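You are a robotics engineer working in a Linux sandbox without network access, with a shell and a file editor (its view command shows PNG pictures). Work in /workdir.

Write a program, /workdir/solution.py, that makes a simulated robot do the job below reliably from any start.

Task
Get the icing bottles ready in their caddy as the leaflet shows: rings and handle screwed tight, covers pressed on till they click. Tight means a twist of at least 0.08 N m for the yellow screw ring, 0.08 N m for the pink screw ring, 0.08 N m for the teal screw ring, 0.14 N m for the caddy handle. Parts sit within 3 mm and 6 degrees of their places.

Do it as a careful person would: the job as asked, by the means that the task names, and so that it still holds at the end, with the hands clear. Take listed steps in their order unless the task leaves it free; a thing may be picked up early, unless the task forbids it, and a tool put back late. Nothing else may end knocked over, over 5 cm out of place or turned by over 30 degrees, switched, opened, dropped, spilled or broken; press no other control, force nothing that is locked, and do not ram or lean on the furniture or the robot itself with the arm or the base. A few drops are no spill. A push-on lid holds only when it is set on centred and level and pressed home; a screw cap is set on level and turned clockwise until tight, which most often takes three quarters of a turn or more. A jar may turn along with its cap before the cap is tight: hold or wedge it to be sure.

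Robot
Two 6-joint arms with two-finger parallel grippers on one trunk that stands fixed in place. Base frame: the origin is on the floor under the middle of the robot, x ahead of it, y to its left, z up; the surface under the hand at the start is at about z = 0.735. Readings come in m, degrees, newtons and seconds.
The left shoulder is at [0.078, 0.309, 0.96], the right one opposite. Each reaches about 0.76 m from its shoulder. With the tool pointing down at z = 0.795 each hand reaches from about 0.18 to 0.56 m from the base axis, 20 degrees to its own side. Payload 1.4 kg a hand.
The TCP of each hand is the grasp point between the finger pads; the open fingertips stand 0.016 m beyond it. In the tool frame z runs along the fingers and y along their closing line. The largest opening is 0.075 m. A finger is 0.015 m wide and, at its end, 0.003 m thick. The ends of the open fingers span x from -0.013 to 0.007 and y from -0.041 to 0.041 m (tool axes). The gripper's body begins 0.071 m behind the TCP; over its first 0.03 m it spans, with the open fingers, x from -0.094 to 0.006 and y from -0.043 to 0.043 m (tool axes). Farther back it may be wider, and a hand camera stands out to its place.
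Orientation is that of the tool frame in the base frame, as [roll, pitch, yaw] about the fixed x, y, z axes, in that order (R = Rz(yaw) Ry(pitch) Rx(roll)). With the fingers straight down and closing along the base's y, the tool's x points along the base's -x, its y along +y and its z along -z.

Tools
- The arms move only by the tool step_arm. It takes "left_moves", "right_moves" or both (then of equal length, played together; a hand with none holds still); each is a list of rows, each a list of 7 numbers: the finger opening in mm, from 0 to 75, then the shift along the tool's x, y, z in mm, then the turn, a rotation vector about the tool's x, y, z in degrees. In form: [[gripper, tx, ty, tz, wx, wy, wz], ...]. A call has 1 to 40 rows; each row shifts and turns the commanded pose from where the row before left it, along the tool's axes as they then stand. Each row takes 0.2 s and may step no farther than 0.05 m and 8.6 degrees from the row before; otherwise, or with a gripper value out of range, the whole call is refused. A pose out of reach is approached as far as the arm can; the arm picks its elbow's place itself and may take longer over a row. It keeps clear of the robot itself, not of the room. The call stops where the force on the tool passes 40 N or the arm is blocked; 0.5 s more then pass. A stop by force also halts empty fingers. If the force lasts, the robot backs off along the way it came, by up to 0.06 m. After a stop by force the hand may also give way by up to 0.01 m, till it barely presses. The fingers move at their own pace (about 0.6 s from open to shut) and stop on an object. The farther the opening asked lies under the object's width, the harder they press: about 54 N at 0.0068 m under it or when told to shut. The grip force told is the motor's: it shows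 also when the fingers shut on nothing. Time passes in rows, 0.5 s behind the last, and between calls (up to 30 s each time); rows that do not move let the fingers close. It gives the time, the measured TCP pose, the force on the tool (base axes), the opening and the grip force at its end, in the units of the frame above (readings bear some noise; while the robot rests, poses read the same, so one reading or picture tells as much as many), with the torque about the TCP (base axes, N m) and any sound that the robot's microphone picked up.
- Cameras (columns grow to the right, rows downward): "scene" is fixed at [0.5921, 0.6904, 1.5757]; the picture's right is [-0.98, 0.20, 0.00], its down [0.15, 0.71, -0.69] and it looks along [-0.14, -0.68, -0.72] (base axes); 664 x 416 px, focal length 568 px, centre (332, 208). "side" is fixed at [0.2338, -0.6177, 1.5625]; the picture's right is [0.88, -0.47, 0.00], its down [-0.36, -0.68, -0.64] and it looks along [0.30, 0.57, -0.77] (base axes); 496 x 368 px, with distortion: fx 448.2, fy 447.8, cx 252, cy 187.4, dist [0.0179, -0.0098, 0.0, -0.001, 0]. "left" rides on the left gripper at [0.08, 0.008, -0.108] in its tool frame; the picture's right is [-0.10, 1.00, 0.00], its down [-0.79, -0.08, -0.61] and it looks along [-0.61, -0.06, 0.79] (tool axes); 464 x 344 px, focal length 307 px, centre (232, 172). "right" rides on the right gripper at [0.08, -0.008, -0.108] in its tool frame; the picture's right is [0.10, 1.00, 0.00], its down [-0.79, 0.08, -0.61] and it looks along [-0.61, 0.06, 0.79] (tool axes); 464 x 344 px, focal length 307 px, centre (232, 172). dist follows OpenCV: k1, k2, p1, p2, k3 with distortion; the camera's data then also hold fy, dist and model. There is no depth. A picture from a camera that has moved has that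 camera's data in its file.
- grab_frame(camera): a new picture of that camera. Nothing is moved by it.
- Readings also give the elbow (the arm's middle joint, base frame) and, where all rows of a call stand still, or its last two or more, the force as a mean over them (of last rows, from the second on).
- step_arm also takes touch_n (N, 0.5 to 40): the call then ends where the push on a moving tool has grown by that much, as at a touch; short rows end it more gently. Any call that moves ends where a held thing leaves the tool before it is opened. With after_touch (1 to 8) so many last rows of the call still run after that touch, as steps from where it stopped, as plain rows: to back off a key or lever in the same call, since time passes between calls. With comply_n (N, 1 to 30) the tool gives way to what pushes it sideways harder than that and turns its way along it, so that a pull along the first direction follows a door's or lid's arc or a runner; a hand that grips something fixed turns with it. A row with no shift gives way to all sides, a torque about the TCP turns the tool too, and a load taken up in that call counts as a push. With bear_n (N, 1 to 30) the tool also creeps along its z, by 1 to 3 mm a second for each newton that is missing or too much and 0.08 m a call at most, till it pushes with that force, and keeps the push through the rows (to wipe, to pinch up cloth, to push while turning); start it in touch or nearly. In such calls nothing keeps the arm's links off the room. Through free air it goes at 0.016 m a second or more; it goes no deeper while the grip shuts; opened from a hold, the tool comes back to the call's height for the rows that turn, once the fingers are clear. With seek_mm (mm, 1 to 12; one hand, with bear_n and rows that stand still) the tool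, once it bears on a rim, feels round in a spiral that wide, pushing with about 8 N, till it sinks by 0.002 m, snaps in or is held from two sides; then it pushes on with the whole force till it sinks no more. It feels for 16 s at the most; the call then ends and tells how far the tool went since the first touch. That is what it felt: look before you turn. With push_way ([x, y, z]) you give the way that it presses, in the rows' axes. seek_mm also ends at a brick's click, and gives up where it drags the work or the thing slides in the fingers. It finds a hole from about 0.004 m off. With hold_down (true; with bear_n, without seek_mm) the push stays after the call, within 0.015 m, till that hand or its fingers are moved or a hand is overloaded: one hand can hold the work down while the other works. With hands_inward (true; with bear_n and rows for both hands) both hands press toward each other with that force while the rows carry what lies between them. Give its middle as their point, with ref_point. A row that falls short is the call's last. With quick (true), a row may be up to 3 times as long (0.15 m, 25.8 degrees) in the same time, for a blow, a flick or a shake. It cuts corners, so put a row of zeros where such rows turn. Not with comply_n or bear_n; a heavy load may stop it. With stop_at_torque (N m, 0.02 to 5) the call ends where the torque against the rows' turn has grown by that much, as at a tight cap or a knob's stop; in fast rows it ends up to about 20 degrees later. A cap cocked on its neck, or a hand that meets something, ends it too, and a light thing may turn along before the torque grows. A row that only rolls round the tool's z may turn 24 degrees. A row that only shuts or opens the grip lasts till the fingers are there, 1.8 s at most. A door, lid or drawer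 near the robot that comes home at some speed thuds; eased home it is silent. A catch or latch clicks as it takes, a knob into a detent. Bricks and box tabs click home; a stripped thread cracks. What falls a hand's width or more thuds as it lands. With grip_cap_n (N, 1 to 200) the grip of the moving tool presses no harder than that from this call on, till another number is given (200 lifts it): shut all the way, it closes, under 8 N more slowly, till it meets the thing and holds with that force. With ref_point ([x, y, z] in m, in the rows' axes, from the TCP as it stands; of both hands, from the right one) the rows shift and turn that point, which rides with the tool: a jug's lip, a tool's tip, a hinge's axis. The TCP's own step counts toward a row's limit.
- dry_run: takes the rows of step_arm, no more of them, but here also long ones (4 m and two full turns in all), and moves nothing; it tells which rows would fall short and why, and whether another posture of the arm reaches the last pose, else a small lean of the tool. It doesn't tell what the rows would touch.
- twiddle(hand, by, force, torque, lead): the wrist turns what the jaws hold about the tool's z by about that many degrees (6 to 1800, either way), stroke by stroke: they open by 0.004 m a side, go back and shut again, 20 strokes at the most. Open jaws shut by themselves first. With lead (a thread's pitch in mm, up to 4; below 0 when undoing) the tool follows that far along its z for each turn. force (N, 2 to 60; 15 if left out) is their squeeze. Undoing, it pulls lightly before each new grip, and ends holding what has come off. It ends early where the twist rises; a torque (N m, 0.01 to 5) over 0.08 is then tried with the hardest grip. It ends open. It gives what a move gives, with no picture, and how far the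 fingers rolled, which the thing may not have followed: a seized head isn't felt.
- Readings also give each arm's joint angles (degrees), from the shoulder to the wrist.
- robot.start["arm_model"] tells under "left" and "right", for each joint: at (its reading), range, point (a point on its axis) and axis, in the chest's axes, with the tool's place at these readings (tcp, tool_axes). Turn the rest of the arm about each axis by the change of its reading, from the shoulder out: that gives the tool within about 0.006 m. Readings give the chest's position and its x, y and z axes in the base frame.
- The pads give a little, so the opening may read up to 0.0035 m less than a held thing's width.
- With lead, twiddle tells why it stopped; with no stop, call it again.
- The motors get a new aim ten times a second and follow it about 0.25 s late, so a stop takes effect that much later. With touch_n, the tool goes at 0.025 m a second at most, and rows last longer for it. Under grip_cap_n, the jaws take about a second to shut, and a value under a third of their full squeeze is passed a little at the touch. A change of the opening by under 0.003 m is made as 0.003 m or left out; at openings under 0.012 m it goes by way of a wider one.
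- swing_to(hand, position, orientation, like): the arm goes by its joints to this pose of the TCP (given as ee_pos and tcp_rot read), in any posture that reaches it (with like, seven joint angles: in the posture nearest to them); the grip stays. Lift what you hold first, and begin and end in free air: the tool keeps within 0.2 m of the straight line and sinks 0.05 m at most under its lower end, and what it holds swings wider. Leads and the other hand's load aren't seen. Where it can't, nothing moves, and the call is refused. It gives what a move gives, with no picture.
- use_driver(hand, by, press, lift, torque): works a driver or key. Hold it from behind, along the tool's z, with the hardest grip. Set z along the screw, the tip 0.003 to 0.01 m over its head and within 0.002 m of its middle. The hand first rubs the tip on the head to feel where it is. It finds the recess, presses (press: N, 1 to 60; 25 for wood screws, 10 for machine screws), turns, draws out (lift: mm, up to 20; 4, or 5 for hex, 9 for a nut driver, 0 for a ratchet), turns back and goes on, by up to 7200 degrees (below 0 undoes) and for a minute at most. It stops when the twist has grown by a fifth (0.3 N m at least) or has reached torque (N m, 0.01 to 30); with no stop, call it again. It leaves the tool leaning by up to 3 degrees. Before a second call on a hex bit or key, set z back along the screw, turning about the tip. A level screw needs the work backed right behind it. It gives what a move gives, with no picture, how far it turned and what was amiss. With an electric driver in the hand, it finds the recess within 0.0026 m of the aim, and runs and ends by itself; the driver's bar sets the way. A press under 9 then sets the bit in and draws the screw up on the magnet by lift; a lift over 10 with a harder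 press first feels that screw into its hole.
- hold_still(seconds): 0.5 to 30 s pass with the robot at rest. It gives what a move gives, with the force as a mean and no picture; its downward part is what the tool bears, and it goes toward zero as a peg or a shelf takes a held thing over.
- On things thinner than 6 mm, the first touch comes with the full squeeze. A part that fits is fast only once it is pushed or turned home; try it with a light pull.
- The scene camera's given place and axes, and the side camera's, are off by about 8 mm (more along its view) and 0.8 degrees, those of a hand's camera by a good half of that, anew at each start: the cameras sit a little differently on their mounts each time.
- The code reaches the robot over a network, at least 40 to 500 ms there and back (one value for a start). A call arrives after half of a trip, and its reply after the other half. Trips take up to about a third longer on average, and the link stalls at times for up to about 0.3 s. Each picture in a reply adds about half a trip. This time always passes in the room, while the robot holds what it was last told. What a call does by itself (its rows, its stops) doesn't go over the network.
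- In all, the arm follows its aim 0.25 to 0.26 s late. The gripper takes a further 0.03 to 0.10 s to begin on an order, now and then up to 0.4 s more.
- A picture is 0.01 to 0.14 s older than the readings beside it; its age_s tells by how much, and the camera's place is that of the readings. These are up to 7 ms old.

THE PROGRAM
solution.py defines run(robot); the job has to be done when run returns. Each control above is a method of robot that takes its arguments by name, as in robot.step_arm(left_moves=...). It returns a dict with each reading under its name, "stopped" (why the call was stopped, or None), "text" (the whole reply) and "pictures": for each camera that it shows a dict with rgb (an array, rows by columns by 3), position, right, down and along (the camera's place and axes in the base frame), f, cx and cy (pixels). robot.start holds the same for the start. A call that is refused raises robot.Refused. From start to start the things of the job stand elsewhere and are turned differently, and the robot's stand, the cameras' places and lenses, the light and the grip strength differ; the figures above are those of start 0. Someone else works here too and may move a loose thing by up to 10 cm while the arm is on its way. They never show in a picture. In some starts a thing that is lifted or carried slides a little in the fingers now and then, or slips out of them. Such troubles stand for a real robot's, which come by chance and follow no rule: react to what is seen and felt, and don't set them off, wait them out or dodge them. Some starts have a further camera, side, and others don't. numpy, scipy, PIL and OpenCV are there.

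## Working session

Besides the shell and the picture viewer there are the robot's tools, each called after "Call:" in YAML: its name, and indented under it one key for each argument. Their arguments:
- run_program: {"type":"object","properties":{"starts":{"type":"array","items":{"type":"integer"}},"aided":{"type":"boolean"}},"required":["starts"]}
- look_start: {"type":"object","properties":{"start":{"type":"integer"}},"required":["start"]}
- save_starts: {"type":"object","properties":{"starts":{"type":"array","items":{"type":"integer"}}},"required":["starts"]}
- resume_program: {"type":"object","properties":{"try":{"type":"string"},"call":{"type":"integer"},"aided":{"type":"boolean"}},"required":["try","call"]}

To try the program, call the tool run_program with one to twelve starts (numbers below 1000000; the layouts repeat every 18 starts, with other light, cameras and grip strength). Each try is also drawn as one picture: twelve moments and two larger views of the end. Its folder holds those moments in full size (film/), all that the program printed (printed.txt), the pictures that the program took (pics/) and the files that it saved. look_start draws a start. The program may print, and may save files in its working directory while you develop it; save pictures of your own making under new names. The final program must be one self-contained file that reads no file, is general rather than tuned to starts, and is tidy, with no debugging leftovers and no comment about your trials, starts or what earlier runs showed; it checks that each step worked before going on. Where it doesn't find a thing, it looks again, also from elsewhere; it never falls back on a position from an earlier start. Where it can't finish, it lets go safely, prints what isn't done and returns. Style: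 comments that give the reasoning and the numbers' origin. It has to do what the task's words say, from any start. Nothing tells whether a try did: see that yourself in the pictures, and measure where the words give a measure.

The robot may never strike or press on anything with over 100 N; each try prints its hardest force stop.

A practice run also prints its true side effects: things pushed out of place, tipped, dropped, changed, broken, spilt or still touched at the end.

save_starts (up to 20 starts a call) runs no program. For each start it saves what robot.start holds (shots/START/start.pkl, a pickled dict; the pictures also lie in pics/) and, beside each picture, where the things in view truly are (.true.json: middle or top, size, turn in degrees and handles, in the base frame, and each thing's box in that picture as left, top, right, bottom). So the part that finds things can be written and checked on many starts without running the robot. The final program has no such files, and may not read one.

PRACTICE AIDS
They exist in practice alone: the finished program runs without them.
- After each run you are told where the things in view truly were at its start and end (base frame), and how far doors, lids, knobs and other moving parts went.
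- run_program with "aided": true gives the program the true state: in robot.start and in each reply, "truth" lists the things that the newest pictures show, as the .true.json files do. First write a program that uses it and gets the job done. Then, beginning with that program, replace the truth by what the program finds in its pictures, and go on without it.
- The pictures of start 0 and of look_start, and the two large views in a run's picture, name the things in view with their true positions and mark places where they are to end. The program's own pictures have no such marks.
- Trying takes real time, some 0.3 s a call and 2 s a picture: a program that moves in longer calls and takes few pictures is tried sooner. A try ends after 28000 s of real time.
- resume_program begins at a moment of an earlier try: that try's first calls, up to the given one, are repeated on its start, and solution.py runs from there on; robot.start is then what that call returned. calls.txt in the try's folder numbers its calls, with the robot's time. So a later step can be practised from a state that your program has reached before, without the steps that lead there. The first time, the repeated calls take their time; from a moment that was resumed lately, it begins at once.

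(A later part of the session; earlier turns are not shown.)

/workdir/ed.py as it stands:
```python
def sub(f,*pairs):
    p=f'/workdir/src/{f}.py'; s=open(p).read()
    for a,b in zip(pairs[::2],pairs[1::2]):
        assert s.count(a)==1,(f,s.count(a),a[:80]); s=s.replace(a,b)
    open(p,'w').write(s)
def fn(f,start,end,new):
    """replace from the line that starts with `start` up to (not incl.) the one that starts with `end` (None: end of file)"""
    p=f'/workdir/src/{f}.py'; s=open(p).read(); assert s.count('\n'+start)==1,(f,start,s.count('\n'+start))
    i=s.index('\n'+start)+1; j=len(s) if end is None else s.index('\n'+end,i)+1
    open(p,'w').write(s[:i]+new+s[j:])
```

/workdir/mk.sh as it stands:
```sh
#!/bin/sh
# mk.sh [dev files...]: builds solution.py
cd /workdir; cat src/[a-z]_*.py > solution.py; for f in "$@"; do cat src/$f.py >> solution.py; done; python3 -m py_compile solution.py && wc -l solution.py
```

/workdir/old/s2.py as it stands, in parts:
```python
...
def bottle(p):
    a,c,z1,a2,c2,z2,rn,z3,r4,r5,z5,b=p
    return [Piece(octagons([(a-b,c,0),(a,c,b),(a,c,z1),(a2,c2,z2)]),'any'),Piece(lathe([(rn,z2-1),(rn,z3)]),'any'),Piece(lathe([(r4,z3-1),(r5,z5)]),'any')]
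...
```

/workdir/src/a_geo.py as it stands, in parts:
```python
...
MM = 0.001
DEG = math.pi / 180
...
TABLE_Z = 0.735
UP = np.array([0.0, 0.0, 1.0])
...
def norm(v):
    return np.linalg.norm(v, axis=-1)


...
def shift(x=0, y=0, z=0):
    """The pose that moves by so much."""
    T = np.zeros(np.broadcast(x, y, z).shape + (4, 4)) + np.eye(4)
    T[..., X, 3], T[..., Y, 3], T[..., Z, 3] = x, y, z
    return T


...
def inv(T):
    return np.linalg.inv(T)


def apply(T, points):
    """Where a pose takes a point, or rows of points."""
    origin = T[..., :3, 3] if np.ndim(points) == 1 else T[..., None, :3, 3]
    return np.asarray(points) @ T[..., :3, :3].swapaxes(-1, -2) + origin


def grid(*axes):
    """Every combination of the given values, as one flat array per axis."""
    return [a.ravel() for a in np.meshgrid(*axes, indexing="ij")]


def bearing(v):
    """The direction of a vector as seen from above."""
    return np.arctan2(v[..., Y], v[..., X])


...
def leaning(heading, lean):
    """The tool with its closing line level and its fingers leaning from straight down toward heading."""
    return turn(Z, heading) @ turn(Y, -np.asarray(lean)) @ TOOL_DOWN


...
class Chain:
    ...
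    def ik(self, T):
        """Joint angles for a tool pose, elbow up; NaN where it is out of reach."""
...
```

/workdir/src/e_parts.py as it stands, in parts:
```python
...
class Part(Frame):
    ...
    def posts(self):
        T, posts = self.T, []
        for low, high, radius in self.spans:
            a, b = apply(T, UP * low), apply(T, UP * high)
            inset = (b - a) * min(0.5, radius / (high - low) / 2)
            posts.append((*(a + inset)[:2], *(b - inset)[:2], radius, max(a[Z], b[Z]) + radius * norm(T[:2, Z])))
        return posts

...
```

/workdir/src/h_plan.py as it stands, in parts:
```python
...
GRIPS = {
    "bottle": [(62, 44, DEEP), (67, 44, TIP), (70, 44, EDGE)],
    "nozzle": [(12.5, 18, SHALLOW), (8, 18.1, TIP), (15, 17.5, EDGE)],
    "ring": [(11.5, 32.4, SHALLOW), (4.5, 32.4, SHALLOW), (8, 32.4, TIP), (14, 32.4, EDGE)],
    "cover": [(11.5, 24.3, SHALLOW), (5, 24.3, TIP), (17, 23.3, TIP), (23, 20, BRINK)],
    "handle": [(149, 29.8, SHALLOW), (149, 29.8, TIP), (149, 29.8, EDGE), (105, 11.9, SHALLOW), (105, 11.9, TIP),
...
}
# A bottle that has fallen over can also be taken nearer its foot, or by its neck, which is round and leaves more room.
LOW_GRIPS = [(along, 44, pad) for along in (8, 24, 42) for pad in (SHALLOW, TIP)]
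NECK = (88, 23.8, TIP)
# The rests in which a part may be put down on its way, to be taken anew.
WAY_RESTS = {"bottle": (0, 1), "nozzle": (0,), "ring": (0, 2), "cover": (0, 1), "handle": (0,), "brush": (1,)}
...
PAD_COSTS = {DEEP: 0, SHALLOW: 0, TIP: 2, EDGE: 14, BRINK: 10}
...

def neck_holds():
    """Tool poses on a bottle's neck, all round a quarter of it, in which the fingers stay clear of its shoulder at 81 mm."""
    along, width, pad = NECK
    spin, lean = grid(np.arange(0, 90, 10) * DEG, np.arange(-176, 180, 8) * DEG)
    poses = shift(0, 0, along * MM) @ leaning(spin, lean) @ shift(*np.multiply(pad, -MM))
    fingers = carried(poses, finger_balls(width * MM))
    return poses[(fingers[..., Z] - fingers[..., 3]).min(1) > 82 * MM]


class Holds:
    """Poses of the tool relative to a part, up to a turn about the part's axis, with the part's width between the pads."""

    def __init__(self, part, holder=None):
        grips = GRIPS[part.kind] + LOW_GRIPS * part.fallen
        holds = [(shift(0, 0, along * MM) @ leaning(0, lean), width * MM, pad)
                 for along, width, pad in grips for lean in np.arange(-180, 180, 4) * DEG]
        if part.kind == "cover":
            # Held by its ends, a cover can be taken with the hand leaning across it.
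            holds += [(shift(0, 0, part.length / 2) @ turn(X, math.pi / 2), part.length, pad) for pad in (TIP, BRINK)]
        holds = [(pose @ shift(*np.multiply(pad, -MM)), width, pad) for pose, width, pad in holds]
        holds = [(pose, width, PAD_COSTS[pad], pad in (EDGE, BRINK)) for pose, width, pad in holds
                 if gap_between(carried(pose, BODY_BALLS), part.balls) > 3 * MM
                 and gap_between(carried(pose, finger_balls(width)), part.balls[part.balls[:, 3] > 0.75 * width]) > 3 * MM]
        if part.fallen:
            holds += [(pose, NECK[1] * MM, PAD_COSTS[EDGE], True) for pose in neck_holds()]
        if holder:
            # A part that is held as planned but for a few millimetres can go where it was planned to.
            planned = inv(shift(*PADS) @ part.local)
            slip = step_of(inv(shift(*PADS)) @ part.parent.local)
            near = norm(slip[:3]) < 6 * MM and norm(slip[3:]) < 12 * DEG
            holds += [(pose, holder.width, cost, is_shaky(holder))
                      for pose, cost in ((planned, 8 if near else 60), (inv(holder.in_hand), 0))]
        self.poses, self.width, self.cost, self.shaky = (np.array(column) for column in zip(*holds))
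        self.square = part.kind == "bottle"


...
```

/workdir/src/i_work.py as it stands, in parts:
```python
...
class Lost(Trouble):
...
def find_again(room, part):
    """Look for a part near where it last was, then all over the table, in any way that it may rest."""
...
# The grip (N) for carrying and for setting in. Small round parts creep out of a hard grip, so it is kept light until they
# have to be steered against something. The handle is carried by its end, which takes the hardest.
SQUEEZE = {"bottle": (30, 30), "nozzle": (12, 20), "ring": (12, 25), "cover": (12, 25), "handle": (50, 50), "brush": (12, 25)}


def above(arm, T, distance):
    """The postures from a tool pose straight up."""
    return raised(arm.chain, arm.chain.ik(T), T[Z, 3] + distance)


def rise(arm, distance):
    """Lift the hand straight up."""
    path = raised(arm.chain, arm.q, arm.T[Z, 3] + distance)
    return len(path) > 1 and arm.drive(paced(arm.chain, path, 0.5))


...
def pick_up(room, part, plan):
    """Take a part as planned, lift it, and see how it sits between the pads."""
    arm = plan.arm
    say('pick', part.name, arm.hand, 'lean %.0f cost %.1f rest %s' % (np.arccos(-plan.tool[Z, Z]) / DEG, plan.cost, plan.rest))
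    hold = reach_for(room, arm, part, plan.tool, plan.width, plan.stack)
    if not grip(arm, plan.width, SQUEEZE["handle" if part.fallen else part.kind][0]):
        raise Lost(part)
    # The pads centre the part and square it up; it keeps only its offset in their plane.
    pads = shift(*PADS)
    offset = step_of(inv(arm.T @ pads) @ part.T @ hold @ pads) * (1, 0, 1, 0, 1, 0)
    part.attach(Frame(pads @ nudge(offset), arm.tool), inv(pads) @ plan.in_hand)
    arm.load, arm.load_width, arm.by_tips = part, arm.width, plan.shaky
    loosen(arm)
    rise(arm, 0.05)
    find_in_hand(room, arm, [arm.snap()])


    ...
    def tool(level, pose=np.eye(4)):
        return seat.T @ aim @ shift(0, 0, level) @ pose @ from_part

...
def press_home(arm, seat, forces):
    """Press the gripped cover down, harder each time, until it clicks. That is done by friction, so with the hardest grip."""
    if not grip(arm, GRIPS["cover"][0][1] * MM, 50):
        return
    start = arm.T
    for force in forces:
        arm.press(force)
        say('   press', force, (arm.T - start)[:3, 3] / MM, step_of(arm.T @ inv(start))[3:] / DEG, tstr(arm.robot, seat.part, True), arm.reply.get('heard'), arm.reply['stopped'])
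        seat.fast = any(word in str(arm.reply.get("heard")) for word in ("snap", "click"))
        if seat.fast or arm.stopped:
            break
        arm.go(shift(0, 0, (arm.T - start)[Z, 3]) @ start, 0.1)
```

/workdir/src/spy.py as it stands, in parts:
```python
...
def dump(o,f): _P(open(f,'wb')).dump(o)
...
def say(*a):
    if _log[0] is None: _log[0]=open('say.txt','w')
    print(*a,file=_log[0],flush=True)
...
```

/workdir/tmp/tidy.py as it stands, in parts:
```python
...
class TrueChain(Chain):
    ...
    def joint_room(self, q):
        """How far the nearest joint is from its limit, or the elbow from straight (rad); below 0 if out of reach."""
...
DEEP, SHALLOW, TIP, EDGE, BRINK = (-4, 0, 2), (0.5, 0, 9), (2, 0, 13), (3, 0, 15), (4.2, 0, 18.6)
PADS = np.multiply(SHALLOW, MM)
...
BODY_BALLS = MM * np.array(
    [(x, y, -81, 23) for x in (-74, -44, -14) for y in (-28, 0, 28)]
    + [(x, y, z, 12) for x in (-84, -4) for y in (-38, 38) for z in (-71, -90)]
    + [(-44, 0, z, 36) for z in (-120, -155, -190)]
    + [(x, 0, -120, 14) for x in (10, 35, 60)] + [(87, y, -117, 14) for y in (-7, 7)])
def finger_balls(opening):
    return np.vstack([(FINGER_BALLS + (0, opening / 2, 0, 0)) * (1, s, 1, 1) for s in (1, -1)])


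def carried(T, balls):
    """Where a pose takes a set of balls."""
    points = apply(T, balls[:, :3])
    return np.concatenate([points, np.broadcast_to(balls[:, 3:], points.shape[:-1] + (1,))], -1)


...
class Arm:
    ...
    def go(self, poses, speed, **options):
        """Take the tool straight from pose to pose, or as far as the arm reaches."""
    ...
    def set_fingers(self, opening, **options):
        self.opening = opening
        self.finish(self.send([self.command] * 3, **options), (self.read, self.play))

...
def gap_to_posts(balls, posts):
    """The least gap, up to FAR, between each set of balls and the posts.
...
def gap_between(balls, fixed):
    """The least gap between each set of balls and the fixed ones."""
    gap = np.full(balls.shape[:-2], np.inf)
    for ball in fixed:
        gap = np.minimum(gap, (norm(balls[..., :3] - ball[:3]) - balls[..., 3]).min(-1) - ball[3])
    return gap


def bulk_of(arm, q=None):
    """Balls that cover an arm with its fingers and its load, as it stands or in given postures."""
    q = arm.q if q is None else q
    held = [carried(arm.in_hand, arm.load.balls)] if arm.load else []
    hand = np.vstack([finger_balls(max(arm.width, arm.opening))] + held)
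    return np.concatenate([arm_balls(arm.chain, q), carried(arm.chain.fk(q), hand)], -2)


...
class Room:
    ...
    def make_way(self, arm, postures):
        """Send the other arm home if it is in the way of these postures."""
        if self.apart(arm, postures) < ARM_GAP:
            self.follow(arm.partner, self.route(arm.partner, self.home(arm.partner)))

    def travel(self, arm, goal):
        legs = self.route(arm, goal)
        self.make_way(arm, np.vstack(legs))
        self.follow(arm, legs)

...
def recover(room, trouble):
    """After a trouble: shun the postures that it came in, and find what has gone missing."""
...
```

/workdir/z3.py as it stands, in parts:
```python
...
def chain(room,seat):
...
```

```bash
cd /workdir; awk '/== step 1/,/== step 2/' runs/025_start557/say.txt | cut -c1-200 | head -60; echo; awk '/== step 1/,/== step 2/' runs/025_start548/say.txt | grep -E "pick|lead|over|slid|NO ENTRY|entered" | cut -c1-170; for s in 540 541 542 545 549 552 555; do grep -A1 TOPPLE runs/025_start$s/say.txt | grep find | cut -c1-90; done
```

```text
== step 11 pink bottle t 186 call 117
  (shaky False, width 44 along 54 slope 0 at [485.2  76.4 785.8])
pick pink bottle left lean 8 cost 3.3 rest 0
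   fit@120 bot 0.43(241) fix [-0.2 -0.1 -0.5] | err [-0.3 -0.1 -0.2] y-83 t0 foot 0
   fit@122 bot 0.40(243) fix [ 0.1  0.1 -0.5] | err [-0.9 -0.8 -0.2] y-83 t0 foot 0
   fit@124 bot 0.35(266) fix [ 0.0  0.0 -0.8] | err [-0.9 -1.3 -0.3] y-83 t0 foot 0
  at [-0.4  0.3 -0.8] [-0.7  0.4  0.2]
  grip width 43.9 of 44.0 force 31.4
   fit@129 bot 0.41(251) fix [ 0.0  0.0 -0.0] | err [-0.3 -0.2 -1.1] y-83 t0 foot 50
  in hand [ 1.4 -0.1  0.4 -0.1  0.2  0.2] width 43.9 0.40
  TOPPLE pink bottle [485.8  75.8 783.9] dir -151 True
  find pink bottle [('0.48', 0, array([500.7,  91.6, 786.2])), ('0.09', 1, array([515.1, 117.1, 757.0]))] [-16.2 -15.2   0.0] y-73 t0 foot 0
  (shaky False, width 44 along 54 slope 0 at [500.7  91.6 786.2])
pick pink bottle right lean 32 cost 2.4 rest None
   fit@149 bot 0.35(159) fix [-0.3  0.2 -0.4] | err [-1.3 -0.1  0.2] y-73 t0 foot 0
   fit@151 bot 0.35(179) fix [-0.5  0.3 -0.9] | err [-0.8 -1.0  0.1] y-73 t0 foot 0
   fit@153 bot 0.42(242) fix [-0.1 -0.0 -0.2] | err [-0.9 -1.0  0.0] y-73 t0 foot 0
  at [1.2 2.3 5.3] [1.1 0.1 0.7]
  grip width 43.9 of 44.0 force 29.8
   fit@158 bot 0.51(240) fix [-0.0 -0.0 -0.0] | err [-0.6  0.5 -0.2] y-73 t0 foot 53
  in hand [-5.1  0.0 -3.3 -0.6 -0.4  0.2] width 43.9 0.50
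  lead 3 [1.0 1.1 1.0 0.7] [1.0 1.1 1.0 0.7]
  watch d 0.30 angle 84 az 88 elev 16 shown 1.00 arm 0.0 cost 4.3
  watch d 0.33 angle 56 az 128 elev 16 shown 1.00 arm 0.0 cost 5.6
   fit@169 bot 0.54(106)/0.64(103)/0.46(226) cad 0.43(375)/0.41(384)/0.33(57) fix [-0.6  0.0 -0.7] [-0.2  0.5  0.1] [ 0.7 -0.5  0.1] | err [-0.6 -0.1  0.6] y-94 t9 foot 49
  in hand [-4.5 -0.0 -4.0 -0.6 -1.0  0.2] width 43.9 0.51
  over [-2.7  3.2 20.0  0.1 -0.6  0.2]
   fit@177 bot 0.62(100)/0.48(103)/0.38(222) cad 0.41(351)/0.40(352)/0.43(85) fix [-0.1  0.1 -0.4] [-1.3  0.5 -1.0] [-0.2  0.2 -0.7] | err [-1.2 -0.6  0.5] y-94 t9 foot 34
  in hand [-4.8 -0.1 -4.5 -0.3 -0.4  0.3] width 43.9 0.45
  over [-2.6 -0.1  6.3 -0.4  0.9 -0.3]
  slid [ 1.9 -1.1 20.5  0.5  0.2  0.3] [-0.7 -0.1 -0.4] [-0.6 -1.0  0.0] y-93 t1 foot 27
  entered [ 1.1  0.2  1.6 -0.2 -0.3  0.1] [ 0.8  0.5 -0.7] [-0.7 -1.1  1.2] y-93 t0 foot 8
   fit@185 bot 0.34(54)/0.52(48)/0.42(194) cad 0.33(340)/0.40(336)/0.40(132) fix [-1.6  1.2 -1.3] [ 0.1 -0.6  0.0] [ 0.5  0.2 -0.1] | err [-1.1 -1.1 -0.5] y-93 t0 foot 8
  in hand [-4.4 -0.1 -3.9 -0.5  0.3  0.0] width 43.9 0.42
  seen [ 0.6 -0.6  0.1 -0.2  0.4 -0.0]
  watch d 0.30 angle 74 az 98 elev 16 shown 1.00 arm 0.0 cost 4.4
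   fit@191 bot 0.36(117)/0.30(161) cad 0.41(306)/0.18(6) fix [-0.3 -0.2 -0.7] [-0.7 -0.6 -1.5] | err [-1.9 -0.5 -0.8] y-93 t0 foot 8
  final [ 0.5 -1.2 -0.1 -0.1  0.2  1.2] 0.32 [-2.6  0.6 -0.6] y-93 t0 foot 8
== step 12 yellow bottle t 353 call 191
  (shaky False, width 44 along 55 slope 0 at [695.0 172.0 786.0])
pick yellow bottle left lean 60 cost 9.4 rest 0
   fit@198 bot 0.14(142) fix [-0.6 -0.3 -0.3] | err [-0.9  0.6 -0.0] y-143 t0 foot 0
TOPPLE TROUBLE the yellow bottle is not where it was
  find yellow bottle [('0.60', 0, array([694.2, 172.3, 786.1])), ('0.14', 1, array([698.3, 147.1, 757.0]))] [-0.9  0.6 -0.0] y-143 t0 foot 0
  (shaky False, width 44 along 55 slope 0 at [694.2 172.3 786.1])
pick yellow bottle left lean 60 cost 6.7 rest None
   fit@221 bot 0.43(155) fix [-1.8  0.0 -1.2] | err [-0.9  0.6 -0.1] y-143 t0 foot 0
   fit@223 bot 0.38(177) fix [-1.6 -0.1 -1.0] | err [-0.8  1.1 -0.3] y-143 t0 foot 0
   fit@225 bot 0.46(204) fix [-1.2  0.2 -0.4] | err [-1.2 -0.1 -0.4] y-143 t0 foot 0
  at [ 2.6 -1.7  3.6] [ 1.2 -0.8  0.0]
  grip width 43.9 of 44.0 force 29.7
   fit@230 bot 0.50(218) fix [-0.0  0.0  0.0] | err [-0.7  0.1 -1.4] y-144 t0 foot 54
  in hand [-3.8 -0.1 -0.6 -0.1 -2.3 -0.1] width 43.9 0.48
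  lead 0 [1.6 2.3 2.3 1.6] [1.6 2.3 2.3 1.6]
  watch d 0.33 angle 64 az -117 elev 22 shown 1.00 arm 0.0 cost 5.0
  watch d 0.30 angle 98 az -77 elev 22 shown 1.00 arm 0.0 cost 4.4
   fit@240 bot 0.33(98)/0.33(136)/0.43(216) cad 0.46(309)/0.49(315)/0.48(170) fix [0.2 1.1 0.2] [-0.7 -0.3 -0.6] [ 0.3 -0.6  0.8] | err [-0.5 -0.0  0.1] y177 t10 foot 50
  in hand [-3.5 -0.0 -1.8 -0.4 -0.7 -0.1] width 43.9 0.38
  over [-3.4 -3.5 21.8  0.0  1.3  0.5]
   fit@245 bot 0.39(130)/0.40(96)/0.26(213) cad 0.47(290)/0.46(290)/0.40(150) fix [-0.7 -0.3 -0.5] [ 0.5  0.1 -0.1] [ 0.2 -0.1  0.8] | err [-0.5  0.6  1.2] y177 t9 foot 41

pick pink bottle left lean 0 cost 3.0 rest 0
pick pink bottle left lean 24 cost 1.3 rest None
  lead 0 [0.9 0.9 inf 1.3] [0.9 0.9 inf 1.3]
  over [-3.9 -5.7 22.8 -0.9  0.5  0.2]
  over [-1.8 -3.2 10.9 -0.5  0.2 -0.2]
  over [-1.3 -1.6  9.2 -0.2  0.1  0.1]
  slid [ 0.7 -0.7 12.5 -0.8  0.6 -0.2] [-2.5  2.2 -2.4] [-0.7 -0.0 -1.2] y179 t1 foot 20
  entered [-0.9 -2.7  0.5 -0.4  0.0 -0.0] [ 0.2 -0.4 -1.5] [ 0.6 -1.1 -0.2] y179 t0 foot 8
pick yellow bottle left lean 4 cost 3.2 rest 0
pick yellow bottle left lean 42 cost 35.6 rest None
  lead 3 [1.3 1.9 1.9 1.3] [1.3 1.9 1.9 1.3]
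  over [-1.5  1.7 22.4  0.5  0.3  0.1]
  over [ 0.1  5.3 12.4  1.2 -0.5 -0.0]
  over [-0.7 -4.0  3.1 -1.0 -0.2  0.1]
  over [-0.8  1.5  6.5 -0.3 -0.1  0.4]
  slid [ 3.6  4.4 21.0  2.2 -0.6  0.2] [-2.2 -1.1  0.1] [-1.7 -1.7 -0.8] y90 t2 foot 28
  NO ENTRY
  over [ 4.5  9.5 12.1 -2.2 -7.1  0.5]
  over [ 1.3 -1.3  5.5 -0.7 -0.4 -0.1]
  slid [ 4.3  5.3 21.4  2.1 -1.0 -0.1] [-0.2  0.8  0.6] [-0.8 -2.5 -0.4] y89 t2 foot 28
  NO ENTRY
  over [ 4.7  9.4 13.5 -2.6 -7.5  0.1]
  over [ 0.2  0.4  6.2 -0.1  0.2 -0.5]
  slid [ 2.7  0.1 18.9  1.1 -0.8 -0.1] [-2.1 -0.1 -0.3] [-2.5 -2.3 -0.9] y90 t1 foot 26
  entered [ 3.2 -0.2 19.0 -0.4 -1.3 -0.0] [-1.3  0.9 -1.2] [-1.5 -2.4 -0.8] y90 t1 foot 27
  NO ENTRY
  over [ 3.1  3.7 13.7 -5.5 -7.6  0.5]
  over [-1.1 -0.4  6.6 -0.1  0.6 -0.2]
  slid [ 1.3  0.7 19.0  1.1 -0.7 -0.1] [-3.0  0.4  0.3] [-1.9 -1.3 -0.9] y90 t2 foot 26
  entered [ 1.7  0.2 18.8  0.5 -2.4 -0.4] [-0.7  0.0 -1.0] [-1.8 -0.2 -1.1] y89 t3 foot 26
  NO ENTRY
  over [ 3.7  4.5 13.1 -4.8 -9.3 -0.1]
  over [-0.0 -0.2  5.6 -0.1 -0.1 -0.2]
  slid [ 1.5 -0.4 13.0  1.4  0.4 -0.0] [-2.2  0.0 -2.5] [-2.2 -1.4 -0.9] y90 t2 foot 20
  entered [-0.2 -0.0  0.7  0.8  0.1 -0.4] [-0.9  0.7 -2.1] [-1.3  0.7 -0.1] y89 t1 foot 8
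pick teal bottle left lean 56 cost 8.0 rest 0
pick teal bottle left lean 56 cost 5.5 rest None
  lead 2 [2.3 2.2 1.5 1.6] [2.3 2.2 1.5 1.6]
pick teal bottle left lean 56 cost 6.0 rest None
  lead 1 [2.3 2.2 3.5 3.6] [2.3 2.2 3.5 3.6]
  over [ 1.7 -3.5 20.6 -0.8  0.1  0.6]
  over [ 0.4 -0.6 11.3  0.2 -0.2  0.5]
  slid [-0.5  0.1 11.7 -0.7 -0.5  0.6] [ 0.0 -1.0 -2.2] [-0.6 -0.5 -0.1] y89 t1 foot 18
  entered [ 0.4 -1.2  1.6 -0.4  0.0  0.1] [-1.4  0.0 -1.7] [-0.1  0.8  0.7] y89 t1 foot 8
  find pink bottle [('0.44', 0, array([637.2,  69.3, 785.7])), ('0.14', 1, array([664.9,  
  find yellow bottle [('0.62', 1, array([511.5, 324.7, 756.9])), ('0.12', 0, array([513.7,
  find teal bottle [('0.52', 1, array([429.4, 222.7, 756.5])), ('0.11', 0, array([438.6, 2
  find pink bottle [('0.35', 1, array([ 363.6, -168.4,  757.2])), ('0.06', 1, array([779.1
  find yellow bottle [('0.53', 0, array([597.0,  88.4, 785.8])), ('0.30', 1, array([624.2,
  find teal bottle [('0.51', 0, array([562.1, -52.9, 785.8])), ('0.23', 1, array([593.3, -
  find pink bottle [('0.55', 1, array([410.1, 136.7, 757.0])), ('0.02', 0, array([413.4, 1
  find yellow bottle [('0.68', 1, array([419.6, 157.8, 756.5])), ('0.08', 0, array([424.4,
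  find teal bottle [('0.66', 0, array([632.7, 178.6, 785.7])), ('0.19', 1, array([664.8, 1
  find pink bottle [('0.52', 0, array([352.8, 281.8, 785.9])), ('0.10', 1, array([358.8, 3
  find teal bottle [('0.51', 1, array([495.4, 309.2, 756.8])), ('0.20', 1, array([489.5, -
  find yellow bottle [('0.51', 0, array([667.6, 291.2, 786.0])), ('0.18', 1, array([698.1,
  find pink bottle [('0.63', 1, array([420.9, 221.6, 756.8])), ('0.09', 1, array([356.5, 1
  find yellow bottle [('0.55', 0, array([559.4, 354.1, 785.8])), ('0.22', 1, array([589.1,
  find teal bottle [('0.37', 0, array([683.7,  28.4, 786.0])), ('0.18', 1, array([715.0,  
  find teal bottle [('0.35', 0, array([633.9,  13.1, 785.7])), ('0.23', 1, array([660.8,  
  find yellow bottle [('0.58', 0, array([497.1, 275.3, 785.9])), ('0.10', 1, array([513.7,
  find pink bottle [('0.48', 0, array([538.0,  91.3, 786.0])), ('0.07', 1, array([572.0,  
  find pink bottle [('0.44', 0, array([671.2, 104.8, 785.5])), ('0.11', 1, array([695.3, 1
  find yellow bottle [('0.55', 0, array([506.5, 216.9, 786.1])), ('0.08', 0, array([613.4,
  find teal bottle [('0.60', 0, array([ 592.4, -287.7,  785.9])), ('0.16', 1, array([ 624.
```

```bash
cd /workdir; python3 - <<'E'
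from ed import *
sub('h_plan',
'''# A bottle that has fallen over can also be taken nearer its foot, or by its neck, which is round and leaves more room.
LOW_GRIPS = [(along, 44, pad) for along in (8, 24, 42) for pad in (SHALLOW, TIP)]
NECK = (88, 23.8, TIP)
''','',
'''        grips = GRIPS[part.kind] + LOW_GRIPS * part.fallen
        holds = [(shift(0, 0, along * MM) @ leaning(0, lean), width * MM, pad)
                 for along, width, pad in grips for lean in np.arange(-180, 180, 4) * DEG]''',
'''        holds = [(shift(0, 0, along * MM) @ leaning(0, lean), width * MM, pad)
                 for along, width, pad in GRIPS[part.kind] for lean in np.arange(-180, 180, 4) * DEG]''',
'''            holds += [(pose, NECK[1] * MM, PAD_COSTS[EDGE], True) for pose in neck_holds()]
''','''            holds += rescue_holds(part)
''')
fn('h_plan','def neck_holds','class Holds','''def rescue_holds(bottle):
    """Further holds for a fallen bottle, good only for getting it into the open.

    They are nearer to its foot, or on its round neck, where the fingers need less room and may come from any side.
    """
    leans, from_pad = np.arange(-176, 180, 8) * DEG, shift(*np.multiply(TIP, -MM))
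    along, lean = grid(np.array([8, 24, 42]) * MM, leans)
    low = shift(0, 0, along) @ leaning(0, lean) @ from_pad
    low = low[gap_between(carried(low, BODY_BALLS), bottle.balls) > 3 * MM]
    neck = shift(0, 0, 88 * MM) @ leaning(*grid(np.arange(0, 90, 10) * DEG, leans)) @ from_pad
    fingers = carried(neck, finger_balls(23.8 * MM))
    # The neck begins 81 mm over the foot.
    neck = neck[(fingers[..., Z] - fingers[..., 3]).min(1) > 82 * MM]
    return [(pose, 44 * MM, 4, True) for pose in low] + [(pose, 23.8 * MM, 8, True) for pose in neck]


''')
sub('i_work','''# have to be steered against something. The handle is carried by its end, which takes the hardest.
SQUEEZE = {"bottle": (30, 30), "nozzle": (12, 20), "ring": (12, 25), "cover": (12, 25), "handle": (50, 50), "brush": (12, 25)}
''','''# have to be steered against something. The handle and a fallen bottle are carried level by one end, which takes the hardest.
HARDEST = 50
SQUEEZE = {"bottle": (30, 30), "nozzle": (12, 20), "ring": (12, 25), "cover": (12, 25), "handle": (HARDEST, HARDEST),
           "brush": (12, 25)}
''','''SQUEEZE["handle" if part.fallen else part.kind][0]''','''HARDEST if part.fallen else SQUEEZE[part.kind][0]''',
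'''GRIPS["cover"][0][1] * MM, 50)''','''GRIPS["cover"][0][1] * MM, HARDEST)''')
E
export OMP_NUM_THREADS=1 OPENBLAS_NUM_THREADS=1; python3 z3.py q 0 2 > tmp/a.txt & python3 z3.py q 1 2 > tmp/b.txt; wait; cat tmp/a.txt tmp/b.txt > tmp/q.txt; grep -E "inf|bad" tmp/q.txt
cat > src/exp11.py <<'E'
_START=int(_os.getcwd().split('start')[-1]) if 'start' in _os.getcwd() else 1
_rng=np.random.default_rng(_START)
_sio=seats_in_order
def seats_in_order(parts): return _sio(parts)[:3]
def _topple(room,part):
    arm=min(room.arms,key=lambda a:norm((part.middle-a.chain.base[:3,3])[:2])); foot=part.T[:3,3].copy()
    radial=bearing(part.middle-arm.chain.base[:3,3])
    if norm((part.middle-arm.chain.base[:3,3])[:2])<0.53 or _START==703: return
    arm.set_fingers(0); best=None
    for k in range(300):
        d=radial+_rng.choice([-1,1])*90*DEG+_rng.normal()*(12+k/10)*DEG; u=np.array([np.cos(d),np.sin(d),0])
        T=[shift(*(foot+UP*0.088+u*r))@leaning(radial,(40+20*_rng.random())*DEG if r==0 and 0 else 58*DEG)@shift(0,0,-0.006) for r in(-0.045,0.0,0.055)]
        q=arm.chain.ik(np.array(T))
        if not (arm.chain.joint_room(q)>3*DEG).all(): continue
        end=np.array([[*(foot+r*u)[:2],TABLE_Z+0.022,0.022] for r in(0.04,0.07,0.1,0.11)])
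        if gap_to_posts(end,room.posts([part])[6:])<0.002 or gap_to_posts(bulk_of(arm,q),room.posts([part])).min()<0.008 or end[:,0].max()>max(0.675,foot[0]+0.005): continue
        best=T; break
    say('  TOPPLE',part.name,foot/MM,'dir %.0f'%(d/DEG),best is not None)
    if best is None: return
    path=above(arm,T[0],0.06); room.make_way(arm,path); room.travel(arm,path[-1]); arm.go(T[0],0.4); arm.go(T[2],0.8); rise(arm,0.08)
    find_again(room,part)
_persist=persist
def persist(room,seats):
    try: _topple(room,seats[0].part)
    except Trouble as e: say('TOPPLE T.',e); recover(room,e)
    dump(room,'tp%d.pkl'%(3-len(seats))); _persist(room,seats)
_pu=pick_up
def pick_up(room,part,plan):
    say('  (shaky %s, width %.0f along %.0f slope %.0f at %s rest %s)'%(plan.shaky,plan.width/MM,apply(inv(plan.in_hand),PADS)[2]/MM,np.arcsin(abs(plan.tool[Z,Y]))/DEG,part.middle/MM,part.rest)); _pu(room,part,plan)
E
./mk.sh spy exp11 go
```

```text
(3, 'teal', 356.0, 250.0, 170.0) inf 499 0.1s
(5, 'yellow', 619.0, 240.0, -84.0) inf 499 0.1s
(5, 'yellow', 629.0, 268.0, -91.0) inf 499 0.0s
(9, 'teal', 661.0, -34.0, -95.0) inf 499 0.1s
(10, 'yellow', 643.0, 162.0, -80.0) inf 499 0.0s
(12, 'teal', 656.0, -7.0, -41.0) inf 499 0.1s
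(13, 'pink', 258.0, 224.0, 176.0) inf 499 0.1s
(17, 'yellow', 674.0, 105.0, -80.0) inf 499 0.0s
bad 8 of 44
(1, 'yellow', 636.0, 32.0, -107.0) inf 499 0.0s
(1, 'teal', 632.0, -80.0, -34.0) inf 499 0.1s
bad 2 of 44
2597 solution.py
```

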